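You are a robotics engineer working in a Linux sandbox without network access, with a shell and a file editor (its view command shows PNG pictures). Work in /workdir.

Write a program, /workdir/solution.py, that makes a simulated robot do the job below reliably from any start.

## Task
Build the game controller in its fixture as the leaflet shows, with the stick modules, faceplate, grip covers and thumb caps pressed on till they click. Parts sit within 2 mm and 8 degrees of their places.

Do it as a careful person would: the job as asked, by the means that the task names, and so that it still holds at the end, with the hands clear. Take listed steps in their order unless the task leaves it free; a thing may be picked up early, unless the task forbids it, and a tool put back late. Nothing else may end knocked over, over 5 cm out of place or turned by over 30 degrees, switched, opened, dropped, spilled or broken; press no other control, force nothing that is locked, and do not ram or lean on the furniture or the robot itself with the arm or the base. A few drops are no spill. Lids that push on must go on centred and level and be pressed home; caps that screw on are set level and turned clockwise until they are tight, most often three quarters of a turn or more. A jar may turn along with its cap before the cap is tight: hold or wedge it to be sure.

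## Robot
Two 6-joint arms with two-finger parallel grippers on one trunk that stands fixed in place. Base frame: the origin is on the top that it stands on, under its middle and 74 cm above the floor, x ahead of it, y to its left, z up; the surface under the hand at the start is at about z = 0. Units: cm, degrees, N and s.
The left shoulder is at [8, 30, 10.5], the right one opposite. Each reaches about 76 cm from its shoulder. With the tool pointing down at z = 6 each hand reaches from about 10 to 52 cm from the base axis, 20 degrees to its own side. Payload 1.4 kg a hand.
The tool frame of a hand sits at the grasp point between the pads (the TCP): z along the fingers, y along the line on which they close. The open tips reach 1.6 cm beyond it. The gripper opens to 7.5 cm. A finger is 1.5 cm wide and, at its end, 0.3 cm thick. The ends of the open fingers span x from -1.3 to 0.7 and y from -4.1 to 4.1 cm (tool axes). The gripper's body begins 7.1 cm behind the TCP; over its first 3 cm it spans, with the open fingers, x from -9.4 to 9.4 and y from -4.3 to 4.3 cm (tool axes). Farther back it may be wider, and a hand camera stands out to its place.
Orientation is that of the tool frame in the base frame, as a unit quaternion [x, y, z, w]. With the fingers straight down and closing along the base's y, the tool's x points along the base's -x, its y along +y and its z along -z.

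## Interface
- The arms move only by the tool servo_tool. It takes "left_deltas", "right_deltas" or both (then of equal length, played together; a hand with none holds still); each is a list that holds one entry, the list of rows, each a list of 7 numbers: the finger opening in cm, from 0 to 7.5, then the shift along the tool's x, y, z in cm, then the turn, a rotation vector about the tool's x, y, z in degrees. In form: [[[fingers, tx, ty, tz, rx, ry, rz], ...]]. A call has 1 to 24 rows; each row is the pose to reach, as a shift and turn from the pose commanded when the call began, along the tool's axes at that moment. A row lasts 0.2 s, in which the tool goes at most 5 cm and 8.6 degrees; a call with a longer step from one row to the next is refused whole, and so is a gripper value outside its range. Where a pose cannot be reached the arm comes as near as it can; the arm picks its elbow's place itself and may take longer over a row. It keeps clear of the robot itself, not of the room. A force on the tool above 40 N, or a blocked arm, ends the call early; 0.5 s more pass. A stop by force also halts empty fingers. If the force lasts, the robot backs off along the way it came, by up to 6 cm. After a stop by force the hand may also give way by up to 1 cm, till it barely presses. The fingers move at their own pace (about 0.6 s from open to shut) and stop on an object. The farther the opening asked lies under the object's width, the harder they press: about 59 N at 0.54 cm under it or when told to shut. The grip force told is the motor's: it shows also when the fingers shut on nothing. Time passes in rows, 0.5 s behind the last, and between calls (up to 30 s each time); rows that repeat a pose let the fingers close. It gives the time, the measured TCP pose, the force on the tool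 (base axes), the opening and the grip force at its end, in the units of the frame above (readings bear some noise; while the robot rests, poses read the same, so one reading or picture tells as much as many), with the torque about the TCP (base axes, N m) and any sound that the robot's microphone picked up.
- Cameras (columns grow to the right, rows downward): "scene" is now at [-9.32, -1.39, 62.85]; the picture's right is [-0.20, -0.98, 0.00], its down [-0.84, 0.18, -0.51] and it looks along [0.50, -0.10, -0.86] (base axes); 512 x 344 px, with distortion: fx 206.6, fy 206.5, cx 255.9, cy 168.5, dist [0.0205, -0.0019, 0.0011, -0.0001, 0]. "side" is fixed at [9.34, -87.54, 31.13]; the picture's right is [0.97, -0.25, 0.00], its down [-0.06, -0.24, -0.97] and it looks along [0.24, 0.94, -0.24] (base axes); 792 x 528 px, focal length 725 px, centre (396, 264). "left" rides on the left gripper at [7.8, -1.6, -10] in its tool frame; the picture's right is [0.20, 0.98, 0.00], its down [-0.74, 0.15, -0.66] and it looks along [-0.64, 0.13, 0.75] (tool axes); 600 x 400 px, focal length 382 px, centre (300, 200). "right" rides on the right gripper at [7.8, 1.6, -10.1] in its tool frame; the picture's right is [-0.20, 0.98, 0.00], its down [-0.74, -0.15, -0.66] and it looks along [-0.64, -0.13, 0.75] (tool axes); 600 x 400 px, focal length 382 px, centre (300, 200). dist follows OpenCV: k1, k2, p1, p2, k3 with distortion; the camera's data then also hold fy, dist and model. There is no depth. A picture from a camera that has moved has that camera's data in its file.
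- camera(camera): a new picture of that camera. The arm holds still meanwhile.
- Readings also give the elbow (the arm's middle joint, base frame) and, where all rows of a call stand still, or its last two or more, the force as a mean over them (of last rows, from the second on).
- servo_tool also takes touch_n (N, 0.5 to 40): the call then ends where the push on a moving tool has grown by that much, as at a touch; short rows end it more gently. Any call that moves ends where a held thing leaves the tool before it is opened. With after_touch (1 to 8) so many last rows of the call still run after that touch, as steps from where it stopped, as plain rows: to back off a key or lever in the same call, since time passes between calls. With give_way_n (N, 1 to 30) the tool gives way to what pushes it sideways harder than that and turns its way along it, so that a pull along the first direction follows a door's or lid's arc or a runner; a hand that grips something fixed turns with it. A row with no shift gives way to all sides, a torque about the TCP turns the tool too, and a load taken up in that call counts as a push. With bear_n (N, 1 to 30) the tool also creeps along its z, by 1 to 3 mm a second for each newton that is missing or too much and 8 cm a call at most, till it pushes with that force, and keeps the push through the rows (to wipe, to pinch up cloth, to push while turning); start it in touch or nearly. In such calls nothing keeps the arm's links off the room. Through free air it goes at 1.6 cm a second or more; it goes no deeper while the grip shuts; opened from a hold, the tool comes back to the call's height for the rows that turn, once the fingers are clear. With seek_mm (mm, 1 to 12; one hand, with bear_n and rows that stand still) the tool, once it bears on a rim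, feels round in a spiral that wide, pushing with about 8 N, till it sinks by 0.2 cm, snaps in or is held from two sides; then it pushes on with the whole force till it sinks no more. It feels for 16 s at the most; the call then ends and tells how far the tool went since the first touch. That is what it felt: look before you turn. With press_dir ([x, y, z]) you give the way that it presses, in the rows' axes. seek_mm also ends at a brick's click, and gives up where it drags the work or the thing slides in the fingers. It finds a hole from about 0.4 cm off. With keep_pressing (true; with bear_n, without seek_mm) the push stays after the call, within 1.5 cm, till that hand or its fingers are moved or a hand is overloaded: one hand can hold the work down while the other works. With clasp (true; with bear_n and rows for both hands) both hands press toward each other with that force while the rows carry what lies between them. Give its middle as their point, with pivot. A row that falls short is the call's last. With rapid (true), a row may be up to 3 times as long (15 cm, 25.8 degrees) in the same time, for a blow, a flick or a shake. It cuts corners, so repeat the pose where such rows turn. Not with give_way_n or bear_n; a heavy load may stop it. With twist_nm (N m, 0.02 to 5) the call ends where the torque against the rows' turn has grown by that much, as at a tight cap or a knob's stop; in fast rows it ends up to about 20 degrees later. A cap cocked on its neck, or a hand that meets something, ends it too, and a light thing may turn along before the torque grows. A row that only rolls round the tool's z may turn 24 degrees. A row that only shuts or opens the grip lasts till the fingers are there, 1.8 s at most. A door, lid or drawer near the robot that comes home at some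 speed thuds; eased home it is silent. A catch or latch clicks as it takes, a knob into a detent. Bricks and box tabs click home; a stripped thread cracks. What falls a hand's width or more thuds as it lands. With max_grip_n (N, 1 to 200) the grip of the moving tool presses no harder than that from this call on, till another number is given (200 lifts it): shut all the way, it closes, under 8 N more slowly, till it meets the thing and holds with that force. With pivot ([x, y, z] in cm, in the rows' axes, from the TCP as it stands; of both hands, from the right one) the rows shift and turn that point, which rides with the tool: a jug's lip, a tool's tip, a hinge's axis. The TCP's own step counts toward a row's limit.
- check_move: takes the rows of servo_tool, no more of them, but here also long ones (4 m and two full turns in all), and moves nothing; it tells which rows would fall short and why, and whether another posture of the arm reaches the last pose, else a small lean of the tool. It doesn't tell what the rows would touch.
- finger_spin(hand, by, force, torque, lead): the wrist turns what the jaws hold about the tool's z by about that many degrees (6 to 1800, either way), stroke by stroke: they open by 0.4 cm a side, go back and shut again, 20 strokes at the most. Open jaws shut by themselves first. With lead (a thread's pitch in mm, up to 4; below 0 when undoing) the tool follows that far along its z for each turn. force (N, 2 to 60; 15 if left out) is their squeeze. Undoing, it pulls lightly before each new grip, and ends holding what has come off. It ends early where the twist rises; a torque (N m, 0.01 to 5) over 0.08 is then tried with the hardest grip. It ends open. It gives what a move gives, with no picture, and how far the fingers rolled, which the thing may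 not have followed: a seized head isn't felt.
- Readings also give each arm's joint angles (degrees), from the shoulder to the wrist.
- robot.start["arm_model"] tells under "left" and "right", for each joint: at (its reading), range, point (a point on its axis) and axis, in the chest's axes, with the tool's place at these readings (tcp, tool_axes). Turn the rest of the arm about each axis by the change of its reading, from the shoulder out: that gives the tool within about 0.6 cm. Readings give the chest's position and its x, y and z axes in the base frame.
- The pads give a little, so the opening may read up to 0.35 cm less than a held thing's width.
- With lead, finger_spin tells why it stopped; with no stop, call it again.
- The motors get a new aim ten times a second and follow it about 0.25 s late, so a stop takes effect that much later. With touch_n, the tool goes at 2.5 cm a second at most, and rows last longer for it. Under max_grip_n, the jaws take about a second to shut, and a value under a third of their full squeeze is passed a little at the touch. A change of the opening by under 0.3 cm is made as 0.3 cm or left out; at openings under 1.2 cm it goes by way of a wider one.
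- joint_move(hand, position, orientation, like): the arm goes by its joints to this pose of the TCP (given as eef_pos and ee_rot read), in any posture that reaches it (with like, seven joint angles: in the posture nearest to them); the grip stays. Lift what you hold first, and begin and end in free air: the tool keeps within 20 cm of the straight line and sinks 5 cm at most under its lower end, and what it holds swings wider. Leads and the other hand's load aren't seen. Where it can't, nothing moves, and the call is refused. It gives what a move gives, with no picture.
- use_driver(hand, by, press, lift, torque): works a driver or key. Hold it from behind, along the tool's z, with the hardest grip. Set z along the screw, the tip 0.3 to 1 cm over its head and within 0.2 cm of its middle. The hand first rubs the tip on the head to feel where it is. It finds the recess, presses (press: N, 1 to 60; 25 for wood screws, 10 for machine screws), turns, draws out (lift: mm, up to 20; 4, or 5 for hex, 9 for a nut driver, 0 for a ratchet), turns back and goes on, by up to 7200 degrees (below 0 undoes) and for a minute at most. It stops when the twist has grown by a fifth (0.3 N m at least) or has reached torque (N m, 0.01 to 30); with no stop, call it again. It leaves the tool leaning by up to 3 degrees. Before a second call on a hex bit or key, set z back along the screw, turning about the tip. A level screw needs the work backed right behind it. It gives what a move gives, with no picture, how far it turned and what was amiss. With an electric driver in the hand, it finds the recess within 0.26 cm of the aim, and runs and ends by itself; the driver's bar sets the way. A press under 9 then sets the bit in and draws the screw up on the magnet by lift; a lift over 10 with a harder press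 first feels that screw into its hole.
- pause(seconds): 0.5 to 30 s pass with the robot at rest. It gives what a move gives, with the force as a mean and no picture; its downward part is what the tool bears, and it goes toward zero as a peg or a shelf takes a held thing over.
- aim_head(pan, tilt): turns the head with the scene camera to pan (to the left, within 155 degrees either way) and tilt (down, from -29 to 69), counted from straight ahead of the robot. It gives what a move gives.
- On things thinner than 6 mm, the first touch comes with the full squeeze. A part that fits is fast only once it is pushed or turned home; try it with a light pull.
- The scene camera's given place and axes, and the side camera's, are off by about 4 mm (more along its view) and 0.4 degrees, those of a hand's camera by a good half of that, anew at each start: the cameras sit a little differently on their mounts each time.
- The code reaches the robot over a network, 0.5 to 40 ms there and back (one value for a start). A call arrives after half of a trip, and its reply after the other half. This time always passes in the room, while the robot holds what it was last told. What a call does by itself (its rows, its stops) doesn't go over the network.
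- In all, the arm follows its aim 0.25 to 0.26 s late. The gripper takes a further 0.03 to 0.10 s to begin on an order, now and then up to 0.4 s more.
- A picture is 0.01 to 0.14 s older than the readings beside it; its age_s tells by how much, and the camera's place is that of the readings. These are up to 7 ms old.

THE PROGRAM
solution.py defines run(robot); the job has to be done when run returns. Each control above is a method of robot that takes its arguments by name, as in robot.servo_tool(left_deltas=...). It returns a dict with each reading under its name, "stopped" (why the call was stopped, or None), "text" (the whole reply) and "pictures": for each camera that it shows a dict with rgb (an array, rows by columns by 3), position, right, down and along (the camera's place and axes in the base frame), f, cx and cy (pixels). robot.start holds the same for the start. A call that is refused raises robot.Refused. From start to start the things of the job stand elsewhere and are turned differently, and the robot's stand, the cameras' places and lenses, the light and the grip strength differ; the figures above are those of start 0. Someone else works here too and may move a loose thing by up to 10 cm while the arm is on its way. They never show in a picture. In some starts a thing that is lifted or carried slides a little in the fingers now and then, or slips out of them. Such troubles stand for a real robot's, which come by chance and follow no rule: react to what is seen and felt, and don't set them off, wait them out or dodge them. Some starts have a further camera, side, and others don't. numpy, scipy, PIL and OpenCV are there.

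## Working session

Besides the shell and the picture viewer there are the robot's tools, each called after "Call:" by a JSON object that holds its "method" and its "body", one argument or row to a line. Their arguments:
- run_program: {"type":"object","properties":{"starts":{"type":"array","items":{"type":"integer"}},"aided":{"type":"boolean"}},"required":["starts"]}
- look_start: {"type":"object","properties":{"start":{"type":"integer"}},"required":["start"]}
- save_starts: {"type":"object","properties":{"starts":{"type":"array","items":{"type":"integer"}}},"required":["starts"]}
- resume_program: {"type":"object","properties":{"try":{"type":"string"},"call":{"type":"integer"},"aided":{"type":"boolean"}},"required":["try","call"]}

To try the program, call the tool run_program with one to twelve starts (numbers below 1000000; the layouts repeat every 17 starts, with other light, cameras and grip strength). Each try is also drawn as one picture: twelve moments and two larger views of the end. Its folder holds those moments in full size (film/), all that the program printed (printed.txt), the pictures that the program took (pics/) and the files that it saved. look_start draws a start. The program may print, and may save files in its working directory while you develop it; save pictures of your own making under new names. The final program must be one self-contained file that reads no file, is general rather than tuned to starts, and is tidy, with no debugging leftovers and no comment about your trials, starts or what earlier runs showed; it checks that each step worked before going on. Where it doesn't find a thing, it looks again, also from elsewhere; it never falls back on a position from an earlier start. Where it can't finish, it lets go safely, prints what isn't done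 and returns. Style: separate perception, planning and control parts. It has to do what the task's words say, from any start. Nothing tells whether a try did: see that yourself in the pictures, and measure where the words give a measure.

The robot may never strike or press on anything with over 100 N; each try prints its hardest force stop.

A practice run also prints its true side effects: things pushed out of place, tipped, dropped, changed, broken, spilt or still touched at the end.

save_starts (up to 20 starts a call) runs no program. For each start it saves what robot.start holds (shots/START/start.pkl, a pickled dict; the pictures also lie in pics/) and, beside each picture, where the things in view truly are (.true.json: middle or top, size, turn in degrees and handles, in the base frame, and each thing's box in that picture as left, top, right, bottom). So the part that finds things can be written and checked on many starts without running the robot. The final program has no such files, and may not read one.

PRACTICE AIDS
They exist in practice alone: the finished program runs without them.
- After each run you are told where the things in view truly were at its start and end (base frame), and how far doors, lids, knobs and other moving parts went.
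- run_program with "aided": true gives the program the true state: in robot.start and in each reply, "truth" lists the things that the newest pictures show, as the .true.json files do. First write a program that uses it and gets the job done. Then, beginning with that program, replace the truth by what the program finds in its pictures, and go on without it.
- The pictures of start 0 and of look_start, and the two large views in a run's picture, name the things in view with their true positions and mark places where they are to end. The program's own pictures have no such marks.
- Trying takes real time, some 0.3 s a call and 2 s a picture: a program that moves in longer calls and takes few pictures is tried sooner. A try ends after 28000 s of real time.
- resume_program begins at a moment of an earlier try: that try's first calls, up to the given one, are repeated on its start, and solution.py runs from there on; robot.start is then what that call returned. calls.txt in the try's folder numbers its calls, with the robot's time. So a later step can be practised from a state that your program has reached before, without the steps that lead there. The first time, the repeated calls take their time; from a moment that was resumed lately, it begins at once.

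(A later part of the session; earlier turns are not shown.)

```bash
cd /workdir; cat src/30_fitting.py src/40_chain.py
```

```text
# =====================================================================================
# Perception, part 1: drawing meshes into a camera and fitting their edges to a picture
# =====================================================================================


class View:
    """A picture with its lens. Poses given to its methods lead from a mesh to the camera."""

    def __init__(self, picture):
        self.rgb = np.ascontiguousarray(picture["rgb"], np.uint8)
        self.f = float(picture["f"])
        self.centre = np.array([picture["cx"], picture["cy"]], float) - 0.5
        self.height, self.width = self.rgb.shape[:2]
        self.smooth = cv2.GaussianBlur(self.rgb.astype(np.float32), (0, 0), 0.6)
        self.hidden = None

    def project(self, points):
        return points[..., :2] / np.maximum(points[..., 2:], 0.1) * self.f + self.centre

    def rays(self, pixels):
        xy = (np.asarray(pixels, float) - self.centre) / self.f
        return np.concatenate([xy, np.ones_like(xy[..., :1])], -1)

    def window(self, points, margin):
        pixels = self.project(points)
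        low = np.clip(np.floor(pixels.min(0)) - margin, 0, (self.width, self.height))
        high = np.clip(np.ceil(pixels.max(0)) + margin + 1, 0, (self.width, self.height))
        return (*low.astype(int), *high.astype(int))


def expand(first, counts):
    """For runs of consecutive integers: which run each member is of, and its value."""
    run = np.repeat(np.arange(len(counts)), counts)
    return run, np.arange(len(run)) + (first - np.cumsum(counts) + counts)[run]


class Drawing:
    """Z-buffer of the items [(mesh, pose), ...] within a window of a view."""

    def __init__(self, view, items, window, up):
        self.x0, self.y0, x1, y1 = window
        width, height = max(x1 - self.x0, 1), max(y1 - self.y0, 1)
        corners = np.concatenate([apply(at, mesh.triangles) for mesh, at in items])
        normals = np.concatenate([mesh.normals @ at[:3, :3].T for mesh, at in items])
        owners = np.concatenate([np.full(len(mesh.normals), k) for k, (mesh, _) in enumerate(items)])
        colours = np.concatenate([mesh.colours for mesh, _ in items])
        offset = (normals * corners[:, 0]).sum(1)
        pixels = view.project(corners) - (self.x0, self.y0)
        low, high = pixels.min(1), pixels.max(1)
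        keep = ((offset < -1e-4) & (corners[..., 2].min(1) > 0.5) & (high >= 0).all(1)
                & (low <= (width - 1, height - 1)).all(1))
        pixels, normals, offset = pixels[keep], normals[keep], offset[keep]
        slope = normals[:, :2] / (view.f * offset[:, None])
        planes = np.c_[slope, normals[:, 2] / offset + slope @ ((self.x0, self.y0) - view.centre)]
        top = np.maximum(np.ceil(low[keep, 1]), 0).astype(int)
        bottom = np.minimum(np.floor(high[keep, 1]), height - 1).astype(int)
        of_row, y = expand(top, np.maximum(bottom - top + 1, 0))
        a, b = pixels[of_row], np.roll(pixels, -1, 1)[of_row]
        share = (y[:, None] - a[..., 1]) / (b[..., 1] - a[..., 1] + 1e-12)
        x = a[..., 0] + share * (b[..., 0] - a[..., 0])
        crosses = (share >= 0) & (share <= 1)
        left = np.clip(np.ceil(np.where(crosses, x, 1e6).min(1)), 0, width).astype(int)
        right = np.clip(np.floor(np.where(crosses, x, -1e6).max(1)), -1, width - 1).astype(int)
        span, x = expand(left, np.maximum(right - left + 1, 0))
        nearness = (planes[of_row, 1] * y + planes[of_row, 2])[span] + planes[of_row, 0][span] * x
        buffer = np.zeros(width * height, np.int64)
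        np.maximum.at(buffer, (y * width)[span] + x, ((nearness * 1e8).astype(np.int64) << 16) + of_row[span] + 1)
        self.face = (buffer & 0xFFFF).reshape(height, width)
        self.planes = np.vstack([np.zeros(3), planes])
        self.owners = np.r_[-1, owners[keep]]
        self.normals = np.vstack([up, normals])
        self.paints = np.vstack([np.zeros(3), colours[keep]])
        self.mirrors = (self.paints == POLISHED).all(1) & (self.normals @ up < 0.5)
        self.paints[self.mirrors] = MIRRORED_TABLE
        self.shades = 0.7 + 0.3 * np.maximum(self.normals @ up, -0.5)

    def faces_at(self, pixels):
        height, width = self.face.shape
        x = np.clip(np.rint(pixels[..., 0]).astype(int) - self.x0, 0, width - 1)
        y = np.clip(np.rint(pixels[..., 1]).astype(int) - self.y0, 0, height - 1)
        return self.face[y, x]

    def depth(self, faces, pixels):
        plane = self.planes[faces]
        nearness = (plane[..., :2] * (pixels - (self.x0, self.y0))).sum(-1) + plane[..., 2]
        return 1 / np.maximum(nearness, 1e-4)


class Edges:
    """Points on a mesh's visible edges, with the places where the picture has such an edge."""

    def __init__(self, view, mesh, at, others, up, ground, spacing=3.0, drawing=None):
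        self.view = view
        eye = inv(at)[:3, 3]
        facing = (mesh.edge_normals * (eye - mesh.edges[:, :1])).sum(2) > 0
        sharp = (mesh.edge_normals[:, 0] * mesh.edge_normals[:, 1]).sum(1) < 0.8
        ends = apply(at, mesh.edges)
        which = np.flatnonzero(((facing[:, 0] != facing[:, 1]) | facing[:, 0] & sharp) & (ends[..., 2].min(1) > 1))
        ends = view.project(ends[which])
        along = ends[:, 1] - ends[:, 0]
        length = np.linalg.norm(along, axis=1)
        counts = np.where(length > 1, np.maximum(np.rint(length / spacing), 1), 0).astype(int)
        run, k = expand(np.zeros(len(counts), int), counts)
        self.edge, self.share = which[run], ((k + 0.5) / counts[run])[:, None]
        self.weight = np.minimum(length[run] / counts[run] / spacing, 1)
        self.points = mesh.edges[self.edge, 0] * (1 - self.share) + mesh.edges[self.edge, 1] * self.share
        self.normal = (unit(along) @ np.array([[0.0, 1.0], [-1.0, 0.0]]))[run]
        self.pixels = view.project(apply(at, self.points))
        self._keep(((self.pixels > 2) & (self.pixels < (view.width - 3, view.height - 3))).all(1))
        if view.hidden is not None:
            self._keep(~view.hidden[self.pixels[:, 1].astype(int), self.pixels[:, 0].astype(int)])
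        self.contrast = np.zeros((len(self.edge), 3))
        self.outline = np.zeros(len(self.edge), bool)
        if not len(self.edge):
            return
        placed = apply(at, self.points)
        drawing = drawing or Drawing(view, [(mesh, at)] + list(others), view.window(placed, 5), up)
        offsets = np.array([-2.4, -1.0, 0.0, 1.0, 2.4])
        faces = drawing.faces_at(self.pixels[:, None] + offsets[:, None] * self.normal[:, None])
        gap = drawing.depth(faces, self.pixels[:, None]) - placed[:, 2:]
        owners = drawing.owners[faces]
        paints = np.where(owners[..., None] < 0, ground, drawing.paints[faces])
        colours = paints * drawing.shades[faces][..., None]
        self.contrast = colours[:, 3] - colours[:, 1]
        self.outline = (owners[:, 1] == 0) != (owners[:, 3] == 0)
        strength = np.abs(self.contrast).max(1)
        crowding = np.maximum(np.abs(colours[:, 0] - colours[:, 1]), np.abs(colours[:, 4] - colours[:, 3])).max(1)
        self.weight *= np.where(crowding > 0.5 * strength, 0.3, 1.0)
        rounded = ~sharp[self.edge] & (gap[:, 1:4].max(1) > 0.1) & (gap[:, 1:4].min(1) > -0.7)
        covered = (gap[:, 1:4] < -0.04).any(1) & ~rounded | ((gap < -0.3) & (owners > 0)).any(1)
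        self._keep(~covered & ((strength > 2) | self.outline))

    def _keep(self, chosen):
        for name in ("edge", "share", "weight", "points", "normal", "pixels", "contrast", "outline"):
            if hasattr(self, name):
                setattr(self, name, getattr(self, name)[chosen])

    def responses(self, reach):
        """How much the picture looks like the expected edge, each pixel along the normals."""
        across = np.arange(-reach - 2, reach + 3)[:, None] * self.normal[:, None] + self.pixels[:, None]
        along = self.normal[:, None, ::-1] * (1.2, -1.2)
        profile = sum(cv2.remap(self.view.smooth, (across + k * along).astype(np.float32), None,
                                cv2.INTER_LINEAR, borderMode=cv2.BORDER_REPLICATE) for k in (-1, 0, 1)) / 3
        change = profile[:, 2:] - profile[:, :-2]
        light = change.mean(2)
        level = profile[:, 1:-1] + 4
        tint = change - level * (light / level.mean(2))[..., None]
        wanted_light = self.contrast.mean(1)
        wanted_tint = self.contrast - wanted_light[:, None]
        coloured = np.linalg.norm(wanted_tint, axis=1) > 12
        certain = np.where(coloured, np.abs(wanted_light) > 45, np.abs(wanted_light) > 4)
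        light = light * np.where(wanted_light < 0, -1, 1)[:, None]
        light = np.where(light > 0, light, -light * np.where(certain, 0.25, 1.0)[:, None])
        agreeing = ((change - change.mean(2, keepdims=True)) * unit(wanted_tint)[:, None]).sum(2)
        hue = np.linalg.norm(tint, axis=2)
        response = np.where(coloured[:, None], np.hypot(np.maximum(agreeing, 0), 0.6 * light), light)
        response *= np.where(coloured[:, None] & (agreeing < 0) & (hue > 4), 0.3, 1.0)
        if self.view.hidden is not None:
            x = np.clip(across[:, 1:-1, 0], 0, self.view.width - 1).astype(int)
            y = np.clip(across[:, 1:-1, 1], 0, self.view.height - 1).astype(int)
            response[self.view.hidden[y, x]] = 0
        return response

    def search(self, reach):
        """Keeps the three best edge places within reach of each point."""
        response = self.responses(reach)
        before, middle, after = response[:, :-2], response[:, 1:-1], response[:, 2:]
        peak = np.where((middle >= before) & (middle > after), middle, 0)
        best = np.argsort(-peak, 1)[:, :3]
        fine = 0.5 * (after - before) / np.maximum(2 * middle - before - after, 1e-6)
        self.found = best - reach + np.clip(np.take_along_axis(fine, best, 1), -0.5, 0.5)
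        strength = np.take_along_axis(peak, best, 1)
        self.trust = strength ** 2 / (strength ** 2 + 25) * np.sqrt(strength / np.maximum(strength[:, :1], 1e-6))

    def residuals(self, at, scale):
        """Pixel distances to the likeliest edge places, their weights, and their slopes by position."""
        placed = apply(at, self.points)
        moved = ((self.view.project(placed) - self.pixels) * self.normal).sum(1)
        distance = moved[:, None] - self.found
        belief = self.trust / (1 + (distance / scale) ** 2) ** 2
        rows, best = np.arange(len(moved)), belief.argmax(1)
        depth = np.maximum(placed[:, 2:], 0.1)
        slope = np.c_[self.normal, -(self.normal * placed[:, :2] / depth).sum(1)] * self.view.f / depth
        return distance[rows, best], belief[rows, best] * self.weight, slope @ at[:3, :3]

    def equations(self, at, scale):
        """Normal equations for a twist in the mesh's frame."""
        distance, weight, slope = self.residuals(at, scale)
        jacobian = np.c_[slope, np.cross(self.points, slope) * DEG]
        return (jacobian.T * weight) @ jacobian, (jacobian.T * weight) @ distance

    def support(self, at):
        """Share of the expected edges that the picture shows in place."""
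        return self.residuals(at, 1.5)[1].sum() / max(self.weight.sum(), 1e-6)


def weakened(information, pull, doubt):
    """Normal equations after adding an error of this covariance to what they measure."""
    keep = np.linalg.inv(np.eye(6) + information @ doubt)
    return keep @ information, keep @ pull


class Fit:
    """The pose of a mesh in a camera's frame that best lays its edges on the picture's."""

    FINE = ((6, 3, 2), (3, 1.5, 1))
    ROUGH = ((12, 6, 3), *FINE)
    WIDE = ((20, 10, 5), *ROUGH)
    PIXEL_NOISE, SHAPE_NOISE = 0.8, 0.02

    def __init__(self, view, mesh, expected, covariance, others=(), stages=FINE, at=None):
        """Others, as [(mesh, pose), ...], stand still in the camera's frame."""
        self.at = expected if at is None else at
        prior, self.information, self.support = np.linalg.inv(covariance), np.zeros((6, 6)), 0.0
        spacing = 4.0 if mesh.size > 10 else 2.0
        ray = np.r_[inv(expected)[:3, 3], 0, 0, 0] * self.SHAPE_NOISE / mesh.size
        doubt = np.outer(ray, ray) + spread(0.005, 0.005, 0.005, *[self.SHAPE_NOISE / mesh.size / DEG] * 3)
        for reach, first, last in stages:
            self.edges = Edges(view, mesh, self.at, others, view.up, TABLE, spacing)
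            if len(self.edges.edge) < 8:
                break
            self.edges.search(reach)
            for scale in np.geomspace(first, last, 4):
                terms = (term * spacing / 4 / self.PIXEL_NOISE ** 2 for term in self.edges.equations(self.at, scale))
                self.information, vector = weakened(*terms, doubt)
                away = twist_of(inv(expected) @ self.at)
                self.at = self.at @ step_of(-np.linalg.solve(self.information + prior, vector + prior @ away))
            self.support = self.edges.support(self.at)
        self.covariance = np.linalg.inv(self.information + prior)
        self.pull = (self.information + prior) @ twist_of(inv(expected) @ self.at)
        self.length = self.edges.weight.sum() * spacing


def aimed(view, at, shift):
    """The pose after turning the camera so that the mesh moves by these pixels."""
    old = unit(at[:3, 3])
    new = unit(view.rays(view.project(at[:3, 3]) + shift))
    return pose(rotation=rot(np.cross(old, new) / DEG)) @ at


def peaks(score, count, apart):
    """Columns and rows of the highest separate peaks."""
    score, found = score.copy(), []
    for _ in range(count):
        row, column = np.unravel_index(score.argmax(), score.shape)
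        found.append((column, row))
        score[max(row - apart, 0):row + apart + 1, max(column - apart, 0):column + apart + 1] = -np.inf
    return np.array(found)


def likely_shifts(view, mesh, at, up, reach, count, scale=3):
    """Pixel shifts at which a drawing of the mesh looks most like the picture."""
    drawing = Drawing(view, [(mesh, at)], (0, 0, view.width, view.height), up)
    drawn = drawing.face > 0
    painted = np.where(drawn[..., None], (drawing.paints * drawing.shades[:, None])[drawing.face], TABLE)
    seen = np.ones(drawn.shape) if view.hidden is None else ~view.hidden

    def small(image):
        return cv2.resize(image.astype(np.float32), None, fx=1 / scale, fy=1 / scale, interpolation=cv2.INTER_AREA)

    def features(image, mask):
        light = np.log(image + 10)
        feature = np.dstack([light.mean(2), 1.5 * (light[..., 2] - light[..., 0])])
        weight = mask[..., None]
        local = cv2.GaussianBlur(feature * weight, (0, 0), 8) / (cv2.GaussianBlur(mask, (0, 0), 8)[..., None] + 1e-3)
        return np.clip(feature - local, -0.5, 0.5) * weight

    margin = reach // scale
    picture = cv2.copyMakeBorder(features(small(view.smooth), small(seen)), *[margin] * 4, cv2.BORDER_CONSTANT)
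    pattern = features(small(painted), small(cv2.dilate(drawn.astype(np.uint8), np.ones((15, 15)))))
    return (peaks(cv2.matchTemplate(picture, pattern, cv2.TM_CCORR), count, 3) - margin) * scale
# =====================================================================================
# Perception, part 2: the arm's kinematics, and how the true arm differs from its readings
# =====================================================================================

JOINTS = [0, 1, 3, 4, 5, 6]


def turns(axis, angles):
    """Rotation matrices about one axis."""
    cross, angles = skew(axis), np.asarray(angles)[..., None, None] * DEG
    return np.eye(3) + np.sin(angles) * cross + (1 - np.cos(angles)) * (cross @ cross)


def bearing(vectors):
    """Angle of vectors in the arm's plane, from straight up toward straight ahead."""
    return np.arctan2(vectors[..., 0], vectors[..., 2]) / DEG


class Chain:
    """A turning base, three pitch joints, a wrist and a roll. Works on stacks of poses."""

    def __init__(self, model, chest):
        self.low, self.high = np.array(model["range"], float)[JOINTS].T
        self.zero = np.array(model["at"], float)[JOINTS]
        self.points = apply(chest, np.array(model["point"], float)[JOINTS])
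        self.axes = unit(np.array(model["axis"], float)[JOINTS]) @ chest[:3, :3].T
        self.tool = chest @ pose(model["tcp"], Rotation.from_matrix(np.array(model["tool_axes"]).T).as_matrix())
        square = self.zero * (0, 1, 1, 1, 0, 0) + (0, 0, 0, 0, 90, 0)
        self.tool, self.points, self.axes = self.forward(square)
        self.zero = square
        self.wrist = self.points[5] + self.axes[5] * (self.axes[5] @ (self.points[4] - self.points[5]))

    def forward(self, q):
        """The tool's pose, and a point and the direction of each joint's axis."""
        change = np.asarray(q, float) - self.zero
        stack = change.shape[:-1]
        turn, shift = np.broadcast_to(np.eye(3), stack + (3, 3)), np.zeros(stack + (3,))
        points, axes = np.zeros(stack + (6, 3)), np.zeros(stack + (6, 3))
        for k in range(6):
            points[..., k, :], axes[..., k, :] = turn @ self.points[k] + shift, turn @ self.axes[k]
            turn = turn @ turns(self.axes[k], change[..., k])
            shift = points[..., k, :] - turn @ self.points[k]
        tool = np.zeros(stack + (4, 4))
        tool[..., :3, :3], tool[..., :3, 3], tool[..., 3, 3] = turn @ self.tool[:3, :3], turn @ self.tool[:3, 3] + shift, 1
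        return tool, points, axes

    def jacobian(self, q, point=None):
        """Shift of a point that rides with the tool, and turn, for a degree of each joint."""
        tool, points, axes = self.forward(q)
        point = tool[:3, 3] if point is None else point
        return np.vstack([np.cross(axes, point - points).T * DEG, axes.T])

    def inverse(self, tools, margin=3.0):
        """Joint angles with the elbow up, and whether they reach the poses within their ranges."""
        motion = tools @ inv(self.tool)
        wrist = motion[..., :3, :3] @ self.wrist + motion[..., :3, 3] - self.points[0]
        base = np.arctan2(wrist[..., 1], wrist[..., 0]) / DEG * self.axes[0, 2]
        back = turns(self.axes[0], -base)
        wrist, turn = (back @ wrist[..., None])[..., 0] + self.points[0], back @ motion[..., :3, :3]
        pointing = turn @ self.axes[5]
        swing = np.arcsin(np.clip(pointing[..., 1] * np.cross(self.axes[4], self.axes[5])[1], -1, 1)) / DEG
        pitch = wrap(bearing(pointing) - bearing(self.axes[5]))
        rest = turns(self.axes[4], -swing) @ turns(self.axes[1], -pitch) @ turn @ self.axes[4]
        roll = np.arctan2(rest @ np.cross(self.axes[5], self.axes[4]), rest @ self.axes[4]) / DEG
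        reach = wrist - turns(self.axes[1], pitch) @ (self.wrist - self.points[3]) - self.points[1]
        upper, lower = self.points[2] - self.points[1], self.points[3] - self.points[2]
        a, b, c = np.hypot(*upper[::2]), np.hypot(*lower[::2]), np.hypot(reach[..., 0], reach[..., 2])
        cosine = (c ** 2 - a ** 2 - b ** 2) / (2 * a * b)
        bend = np.arccos(np.clip(cosine, -1, 1))
        shoulder = bearing(reach) - np.arctan2(b * np.sin(bend), a + b * np.cos(bend)) / DEG - bearing(upper)
        elbow = bend / DEG - wrap(bearing(lower) - bearing(upper))
        q = self.zero + np.stack([base, shoulder, elbow, pitch - shoulder - elbow, swing, roll], -1)
        return q, (cosine < 0.94) & ((q > self.low + margin) & (q < self.high - margin)).all(-1)

    def joints_of(self, reply, side):
        """Joint angles that agree with both the rounded joint readings and the finer pose readings."""
        q = np.array(reply[side + "_joint angles"], float)[JOINTS]
        jacobian, weight = self.jacobian(q), np.repeat([0.012, 0.06], 3) ** -2.0
        error = offset_between(self.forward(q)[0], read_pose(reply, side))
        return q + np.linalg.solve((jacobian.T * weight) @ jacobian + np.eye(6) / 0.03 ** 2, (jacobian.T * weight) @ error)


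def read_pose(reply, side):
    return pose(reply[side + "_eef_pos"], Rotation.from_quat(reply[side + "_ee_rot"]).as_matrix())


def camera_pose(picture):
    axes = np.array([picture["right"], picture["down"], picture["along"]], float).T
    return pose(picture["position"], Rotation.from_matrix(axes).as_matrix())


def offset_between(start, end):
    """Shift and turn, in the outer axes, from one pose to another."""
    return np.r_[end[:3, 3] - start[:3, 3], rotvec(end[:3, :3] @ start[:3, :3].T)]


class Calibration:
    """Turns joint readings into the true poses of tool and camera, learnt from sightings."""

    BACKLASH = np.array([0.18, 0.06, 0.04, 0.06, 0.10, 0.09])
    BACKLASH_WIDTH = np.array([0.2, 0.6, 0.5, 0.4, 0.4, 0.4])
    BASE, ZEROS, SAG, MOUNT = slice(0, 6), slice(6, 12), slice(12, 18), slice(18, 24)
    USUAL = np.r_[np.zeros(12), 0, 0.05, 0, 0.6, 0.9, 0, np.zeros(6)]
    SPREAD = np.r_[2, 2, 0.6, 1, 1.5, 1, np.full(6, 2.0), 0, 0.03, 0.08, 0.25, 0.15, 0, 0.04, 0.04, 0.04, 0.2, 0.2, 0.2]
    NOISE = np.array([0.04, 0.04, 0.03, 0.11, 0.11, 0.11])

    def __init__(self, chain, mount):
        self.chain, self.mount = chain, mount
        self.values = self.USUAL.copy()
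        self.sightings, self.table_tone = [], None

    def weight_torques(self, q):
        tool, points, axes = self.chain.forward(q)
        middles = (points[..., 1:4, :] + points[..., 2:5, :]) / 2
        hand = tool[..., :3, :3] @ (-4.5, 0, -10) + tool[..., :3, 3]
        torques = np.zeros(np.shape(q))
        for carriers, newtons, centre in ((2, 12, middles[..., 0, :]), (3, 10, middles[..., 1, :]),
                                          (4, 4.5, middles[..., 2, :]), (6, 9, hand)):
            lever = (centre[..., None, :] - points) / 100
            torque = newtons * (lever[..., 0] * axes[..., 1] - lever[..., 1] * axes[..., 0])
            torques[..., :carriers] += torque[..., :carriers]
        return torques

    def base(self, values):
        foot = pose(self.chain.points[0])
        return foot @ step_of(values[self.BASE]) @ inv(foot)

    def tool(self, q, strain=0.0, values=None):
        """True tool pose at these readings; strain is by how much the aim lies beyond them."""
        values = self.values if values is None else values
        slack = self.BACKLASH * np.tanh(strain / self.BACKLASH_WIDTH)
        true = q + values[self.ZEROS] + values[self.SAG] * self.weight_torques(q) - slack
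        return self.base(values) @ self.chain.forward(true)[0]

    def camera(self, values=None):
        """The camera's pose in the tool frame."""
        return self.mount @ step_of((self.values if values is None else values)[self.MOUNT])

    def joints(self, tools, margin=4.0):
        """Readings at which the tool truly has these poses, and whether they can be reached."""
        true, reached = self.chain.inverse(inv(self.base(self.values)) @ tools, -10)
        q = true - self.values[self.ZEROS] - self.values[self.SAG] * self.weight_torques(true)
        return q, reached & ((q > self.chain.low + margin) & (q < self.chain.high - margin)).all(-1)

    def learn(self, q, strain, camera, covariance):
        """Notes a true camera pose, with its covariance in the camera's own axes."""
        whitening = np.linalg.cholesky(np.linalg.inv(covariance + spread(*self.NOISE))).T
        self.sightings.append((q, strain, inv(camera), whitening))

    def solve(self):
        q, strain, seen, whitening = (np.array(column) for column in zip(*self.sightings))
        free = self.SPREAD > 0

        def values_of(x):
            values = self.USUAL.copy()
            values[free] += x * self.SPREAD[free]
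            return values

        def residuals(x):
            values = values_of(x)
            error = seen @ self.tool(q, strain, values) @ self.camera(values)
            error = np.c_[error[:, :3, 3], rotvec(error[:, :3, :3])]
            return np.r_[(whitening @ error[..., None]).ravel(), x]

        start = (self.values - self.USUAL)[free] / self.SPREAD[free]
        self.values = values_of(least_squares(residuals, start, loss="soft_l1", f_scale=2.0, max_nfev=12).x)
```

```bash
cd /workdir; cat dev/mk2.sh dev/exp/x.py dev/exp/e13.py dev/cfg.py dev/ed.py; cat src/20_models.py
```

```text
#!/bin/bash
(cat /workdir/src/*.py; echo "import pickle,time,sys,os"; for f in "$@"; do cat /workdir/dev/exp/$f.py; done) > /workdir/solution.py
T00=time.time()
np.set_printoptions(precision=2,suppress=True,linewidth=250,legacy='1.25')
_log=open('log.txt','w');NCALL=[0];SHOTS=[]
def LOG(*a): print(NCALL[0],*a,file=_log,flush=True)
def packed(v): return dict(pic=dict(rgb=v.rgb,f=v.f,cx=v.centre[0]+.5,cy=v.centre[1]+.5),q=v.q,strain=v.strain,width=v.opening,side=v.side,call=v.call)
def SHOW(view,fit):
    im=view.rgb[...,::-1].copy();im=(255*np.clip(im/220,0,1)**.75).astype(np.uint8);im=cv2.resize(im,None,fx=2,fy=2,interpolation=cv2.INTER_CUBIC);e=fit.edges
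    if len(e.edge)>=8:
        for q,w in zip(view.project(apply(fit.at,e.points))*2+.5,e.residuals(fit.at,1.5)[1]/np.maximum(e.weight,1e-6)): cv2.circle(im,tuple(int(v) for v in q*8),8,(0,255,0) if w>.35 else (0,0,255),-1,cv2.LINE_AA,3)
    cv2.imwrite(f'fit_{NCALL[0]:04d}.jpg',im[::-1,::-1])
_look=Arm.look
def _l(arm):
    v=_look(arm);v.opening=arm.width;v.side=arm.side;v.call=NCALL[0];SHOTS.append(packed(v));return v
Arm.look=_l
SENDS=[];_send=Arm.send
def _s(arm,aims,**k):
    q0,a0=arm.q.copy(),arm.aim.copy();r=_send(arm,aims,**k);J=arm.chain.jacobian(arm.q)
    SENDS.append(dict(call=NCALL[0],side=arm.side,kind=sys._getframe(1).f_code.co_name,q0=q0,a0=a0,aims=np.array(aims)[-4:],n=len(aims),q1=arm.q.copy(),brk=arm.breakaway.copy(),wt=arm.calibration.weight_torques(arm.q),
        tau=J[:3].T/DEG/100@arm.force+J[3:].T@np.array(arm.reply[arm.side+'_ft_torque'])));return r
Arm.send=_s
HOLDS=[];_hi,_ht=Hold.__init__,Hold.track
def _rec(h,view,world,kind,**k): HOLDS.append(dict(kind=kind,call=view.call,shape=h.shape.name,usual=h.pose.copy(),width=h.width,camera=view.camera,mount=view.mount,loose=[(t.shape.name,t.at) for t in world.loose if t is not h.thing],seated=[(t.shape.name,t.at) for t in world.seated],**k))
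WORLD=[None]
def _i(h,arm,thing,grasp,view,world): WORLD[0]=world;at=thing.at.copy();_hi(h,arm,thing,grasp,view,world);_rec(h,view,world,'grip',at=at,tools=grasp.tools)
def _k(h,view,world,*a): _rec(h,view,WORLD[0],'track',fixture=world[0][1] if world else None);return _ht(h,view,world,*a)
Hold.__init__,Hold.track=_i,_k
_ti=Trouble.__init__
def _t(s,m): LOG('TROUBLE',m);_ti(s,m)
Trouble.__init__=_t
def cals(b): return {a.side:(a.calibration.values,a.calibration.mount,a.calibration.sightings,a.calibration.table_tone) for a in b.arms}
class Counted:
    def __init__(s,r): s.r=r;s.start=r.start;s.Refused=r.Refused
    def __getattr__(s,n):
        f=getattr(s.r,n)
        def g(**k):
            o=f(**k);NCALL[0]+=1
            for l in o['text'].split('\n'):
                if n!='camera' and l and not l.startswith(('left_','right_','chest','head pan','time_s')) and 'joints allow' not in l: LOG('  >>',l[:250])
            return o
        return g
def state(b):
    w=b.world;th=lambda L:[(t.shape.name,t.at,t.doubt) for t in L]
    return dict(call=NCALL[0],cal=cals(b),arms=[{k:v for k,v in a.__dict__.items() if k not in('robot','chain','calibration','reply')} for a in b.arms],working=b.working and b.working.side,fixture=w.fixture,backdrop=w.backdrop,trays=w.trays,loose=th(w.loose),seated=th(w.seated),C=[packed(b.views[0])],start={k:v for k,v in b.robot.start.items()})
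def restore(robot,D,cls=None):
    class R: start=D['start']
    b=(cls or Assembler)(R);sh={s.shape.name:s.shape for s in STEPS};b.robot=robot;robot.start=D['start']
    for a,d in zip(b.arms,D['arms']):
        a.__dict__.update(d);a.robot=robot;c=a.calibration;c.values,c.mount,c.sightings,c.table_tone=D['cal'][a.side]
        if a.side==D['working']: b.working=a
    w=b.world=World(D['fixture'],D['backdrop'],[a.chain.points[0] for a in b.arms]);w.trays=D['trays']
    w.loose,w.seated=([Thing(sh[n],at,d) for n,at,d in D[k]] for k in('loose','seated'))
    s=D['C'][0];v=HandView(s['pic'],next(a for a in b.arms if a.side==s['side']).calibration,s['q'],s['strain'],s['width']);v.opening=s['width'];v.side=s['side'];v.call=0;b.views=[v];NCALL[0]=D['call']
    return b
def save(b):
    if b.world: pickle.dump(dict(state(b),S=[packed(v) for v in getattr(b,'survey',[])],C=[packed(v) for v in b.views],shots=SHOTS,sends=SENDS,holds=HOLDS),open('D.pkl','wb'))
def run(robot):
    robot=Counted(robot);cfg={};exec(open('/workdir/dev/cfg.py').read(),cfg);k0=0
    if cfg.get('RESUME'):
        r,k0=cfg['RESUME'];b=restore(robot,pickle.load(open(f'/workdir/runs/{r}/state{k0}.pkl','rb')),Job)
    else: b=Job(robot)
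    try:
        if not cfg.get('RESUME'): b.prepare()
        for k,st in list(enumerate(STEPS))[k0:cfg.get('LAST',19)]:
            pickle.dump(state(b),open(f'state{k}.pkl','wb'));LOG('=====',k,st.shape.name)
            try: b.do(st)
            except Trouble as t: print(k,t)
        pickle.dump(state(b),open(f'state{k+1}.pkl','wb'))
        b.park()
    finally:
        save(b);print(round(time.time()-T00))
LAST=19
def sub(p,*pairs):
    p='/workdir/src/'+p;t=open(p).read()
    for a,b in zip(pairs[::2],pairs[1::2]):
        assert a in t,(p,a)
        t=t.replace(a,b)
    open(p,'w').write(t)
def between(p,a,b,new):
    p='/workdir/src/'+p;t=open(p).read();i=t.index(a);j=t.index(b,i+1) if b else len(t)
    open(p,'w').write(t[:i]+new+t[j:])
# =====================================================================================
# The things: shapes of the fingers, the fixture and the parts
# The fixture's frame lies on the table, x toward the shoulder buttons and y to the left.
# =====================================================================================

TABLE = np.array([95.0, 125.0, 125.0])
STEEL, BLOCK, SHELL, FINGER = (138, 142, 135), (55, 90, 125), (56, 59, 58), (45, 45, 45)
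ORANGE, PURPLE, POLISHED, MIRRORED_TABLE = (160, 85, 32), (88, 55, 100), (140, 142, 128), (95, 115, 110)
TIP, TRAY_FLOOR = 1.56, 0.41

# The shut finger on the tool's +y side, in sections: z, then from x to x and from y to y.
FINGER_SECTIONS = np.array([
    (-7.6, -9.3, 0.61, 0.45, 2.55), (-5.2, -7.64, 0.61, 0.33, 2.43), (-3.3, -4.88, 0.6, 0.215, 1.64),
    (-1.19, -3.0, 0.594, 0.085, 0.758), (0.86, -1.15, 0.565, -0.01, 0.41), (TIP, -0.51, 0.55, 0.01, 0.28)])
FINGERTIPS = np.c_[rect(-0.51, 0.55, -0.28, 0.28), np.full(4, TIP + 0.15)]
ONE_FINGER = loft([(rect(*sides), z) for z, *sides in FINGER_SECTIONS], FINGER)


def fingers(opening):
    return both_sides(ONE_FINGER.moved(flat(y=opening / 2)))


def body_outline(front, back, half_width, radius, flare):
    corner = arc(back - radius, half_width - radius, radius, 0, 88, 7)
    return np.vstack([corner, [(front, half_width + flare), (front, -half_width - flare)], corner[::-1] * (1, -1)])


def grip_outline():
    root = -1.073
    return np.array([(root, 7.882), (root, 4.403), (-3.922, 5.286), (-4.541, 5.738), (-4.829, 6.454),
                     (-4.693, 7.202), (-4.183, 7.770), (-3.444, 7.986)])


def fixture_mesh():
    deck, floor, rim, blocks = 1.207, 1.547, 2.731, 2.106
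    front, back, half, radius, wall = -0.945, 4.747, 7.776, 2.400, 0.244
    notch_in, notch_out, pin_x, pin_y, seat, grip_floor, lip = 3.153, 4.838, 3.146, 3.195, 2.451, 2.257, 0.254
    plate = prism(rect(-6.088, 6.763, *both(9.921)), 0, deck, TABLE, top_colour=STEEL)
    upper = plate.edges[:, :, 2].min(1) > 0.5
    plate.edges, plate.edge_normals = plate.edges[upper], plate.edge_normals[upper]
    outer, inner = (body_outline(front + d, back - d, half - d, radius - d, 0.098) for d in (0, wall))
    walls = np.vstack([[(back, notch_out)], outer, [(back, -notch_out), (back - wall, -notch_out)],
                       inner[::-1], [(back - wall, notch_out)]])
    grip, hollow = grip_outline(), lip + 0.177
    side = join(prism(rect(-0.727, 1.222, 7.958, 8.964), deck, blocks, BLOCK),
                prism(rect(4.100, back, 2.999, 4.993), floor, 2.019, SHELL),
                post(0.381, floor, seat, SHELL, pin_x, pin_y), post(0.171, seat, 3.585, SHELL, pin_x, pin_y),
                prism(rect(-0.349, 0.040, 5.101, 6.089), floor, 2.538, SHELL),
                loft([(inset(grip, 0.351), deck), (grip, 1.653), (grip, rim)], SHELL, [inset(grip, hollow)]),
                frame(inset(grip, lip), hollow - lip, rim, 3.031, SHELL),
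                prism(inset(grip, lip + 0.1), deck, grip_floor, (48, 50, 50)),
                frame(rect(-3.160, -1.441, 5.528, 7.455), 0.131, grip_floor, 2.691, SHELL),
                prism(rect(-1.12, -0.89, 4.55, 7.77), deck, rim, SHELL))
    return join(plate, both_sides(side), prism(walls, floor, rim, SHELL),
                prism(rect(-2.030, -1.022, *both(2.968)), deck, blocks, BLOCK),
                prism(rect(4.815, 5.813, *both(2.171)), deck, blocks, BLOCK),
                prism(rect(back - wall, back, *both(notch_in)), floor, rim, SHELL),
                loft([(inner, deck), (outer, floor)], SHELL, top_colour=(48, 50, 50)),
                frame(rect(-0.349, 3.031, *both(2.487)), 0.143, floor, 2.029, SHELL))


FIXTURE = fixture_mesh()


def battery_mesh():
    return pebble(*both(1.498), *both(2.299), 0, 0.950, 0.150, (60, 100, 171))


def motor_mesh():
    def axle(radius, first, last, height, colour):
        return lathe([(radius, first), (radius, last)], colour, count=16).moved(pose((0, 0, height), rot((0, -90, 0))))

    end, top = 0.667, 1.404
    return join(pebble(*both(end), *both(0.8), 0, top, 0.275, POLISHED),
                prism(rect(end - 0.05, 0.748, *both(0.714)), 0.105, 1.316, (167, 65, 60)),
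                axle(0.07, end, 1.0, 1.044, STEEL), axle(0.426, 0.924, 1.340, 0.975, (150, 120, 35)))


def shoulder_mesh():
    grey, neck, top = (115, 124, 121), 0.138, 1.577
    return join(pebble(neck, 0.885, *both(1.211), 0, 1.580, 0.216, grey),
                prism(rect(*both(neck), *both(0.809)), 0, top, grey),
                prism(rect(-0.441, -neck, *both(0.988)), 0, top, grey))


def board_mesh():
    top, pad, back, half = 0.161, (140, 145, 133), 2.166, 7.182
    side = np.array([(-back, half), (1.354, half), (back, 6.379)])
    holes = [circle(1.570, sign * 3.189, 0.206, 12) for sign in (1, -1)]
    deep, left, right = 1.216, 1.263, 1.473
    socket = np.array([(-deep, left), (-deep, -right), (0.524, -right), (deep, -0.773), (deep, left)])
    sockets = [frame(socket, 0.148, top, 0.439, colour).moved(flat(-0.819, sign * 2.099))
               for sign, colour in ((1, ORANGE), (-1, PURPLE))]
    return join(prism(np.vstack([side, side[::-1] * (1, -1)]), 0, top, (50, 100, 60), holes), *sockets,
                post(1.102, top, 0.939, pad, 0.482, 5.291), post(1.576, top, 0.944, pad, 0.488, -5.305),
                pebble(1.280, 2.077, *both(0.800), top, 0.987, 0.1, pad),
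                prism(rect(-1.605, -0.620, *both(0.487)), top, 0.261, (40, 40, 38)),
                prism(rect(0.076, 0.488, *both(0.308)), top, 0.235, STEEL))


def module_mesh(colour):
    deep, left, right, base, cube, top = 1.049, 1.099, 1.302, 0.276, 0.659, 1.376
    plate = np.array([(-deep, left), (-deep, -right), (0.449, -right), (deep, -0.707), (deep, left)])
    half = 0.467
    arch = np.vstack([arc(0.912, 0, half, -90, 90, 7), [(base, half), (base, -half)]])
    pot = prism(arch, cube, 0.919, colour).moved(pose(rotation=np.array([[0, 0, 1], [0, -1, 0], [1, 0, 0]])))
    mirroring = 0.55 * np.array(STEEL) + 0.3 * np.array(colour)
    return join(prism(plate, 0, base, colour), prism(rect(*both(cube), *both(cube)), base, top, mirroring, [circle(0, 0, 0.467)], STEEL),
                post(0.5, base, top - 0.03, (95, 90, 80)), post(0.197, top - 0.03, 2.103, STEEL), pot, pot.moved(flat(yaw=90)),
                prism(rect(*both(0.352), -1.143, -cube), base, 0.782, (125, 120, 112)))


def cover_mesh():
    outline = grip_outline() - (-2.9, 6.3)
    edge = [(0, 0), (0, 1.3), (0.07, 1.58), (0.22, 1.77), (0.5, 1.88)]
    return loft([(inset(outline, by), z) for by, z in edge], (46, 48, 46))


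def faceplate_mesh():
    white, top, under = (185, 190, 175), 2.068, 1.671
    outline = body_outline(*both(2.834), 7.773, 2.371, 0.110)
    row, cluster, step = 0.149, 5.308, 1.203
    holes = [rect(*both(0.499), *both(0.500)) + (row, cluster), rect(*both(0.496), *both(0.947)) + (1.352, 0)]
    holes += [circle(-1.153, sign * 2.103, 1.050, 24) for sign in (1, -1)]
    holes += [circle(x, y, 0.598) for x, y in circle(row, -cluster, step, 4)]
    return join(prism(outline, under, top, white, holes), frame(outline, 0.24, 0, under, white))


def button_mesh(colour):
    radius = 0.535
    return lathe([(radius, 0), (radius, 1.493), (0.490, 1.653)], colour, count=24)


def pad_mesh():
    black, arm, stem, under = (28, 29, 27), rect(*both(1.268), *both(0.425)), 0.433, 1.479
    cross = np.vstack([apply(flat(yaw=yaw), np.c_[[arm[1], arm[2], arm[2, [1, 1]]], np.zeros(3)])[:, :2] for yaw in range(0, 360, 90)])
    return join(prism(rect(*both(stem), *both(stem)), 0, under, black), prism(cross, under, 1.930, black))


def centre_mesh():
    return prism(rect(*both(0.421), *both(0.868)), 0, 1.560, (70, 80, 80))


def cap_mesh(colour):
    stem, under = 0.445, 1.099
    head = [(0.671, under), (0.840, 1.283), (0.855, 1.326), (0.885, 1.692)]
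    return join(lathe([(stem, 0), (stem, under)], colour), lathe(head, colour, count=24))


def tray_meshes():
    corners = rect(*both(10.526), *both(9.293))[[2, 3, 0, 1]]
    outline = np.vstack([arc(*corner, 0.635, 90 * k, 90 * k + 90, 4) for k, corner in enumerate(corners)])
    rim = frame(outline, 0.249, 0, 0.695, (100, 114, 116))
    return join(prism(inset(outline, 0.25), 0, TRAY_FLOOR, (114, 130, 132)), rim), rim


TRAY, TRAY_RIM = tray_meshes()
```

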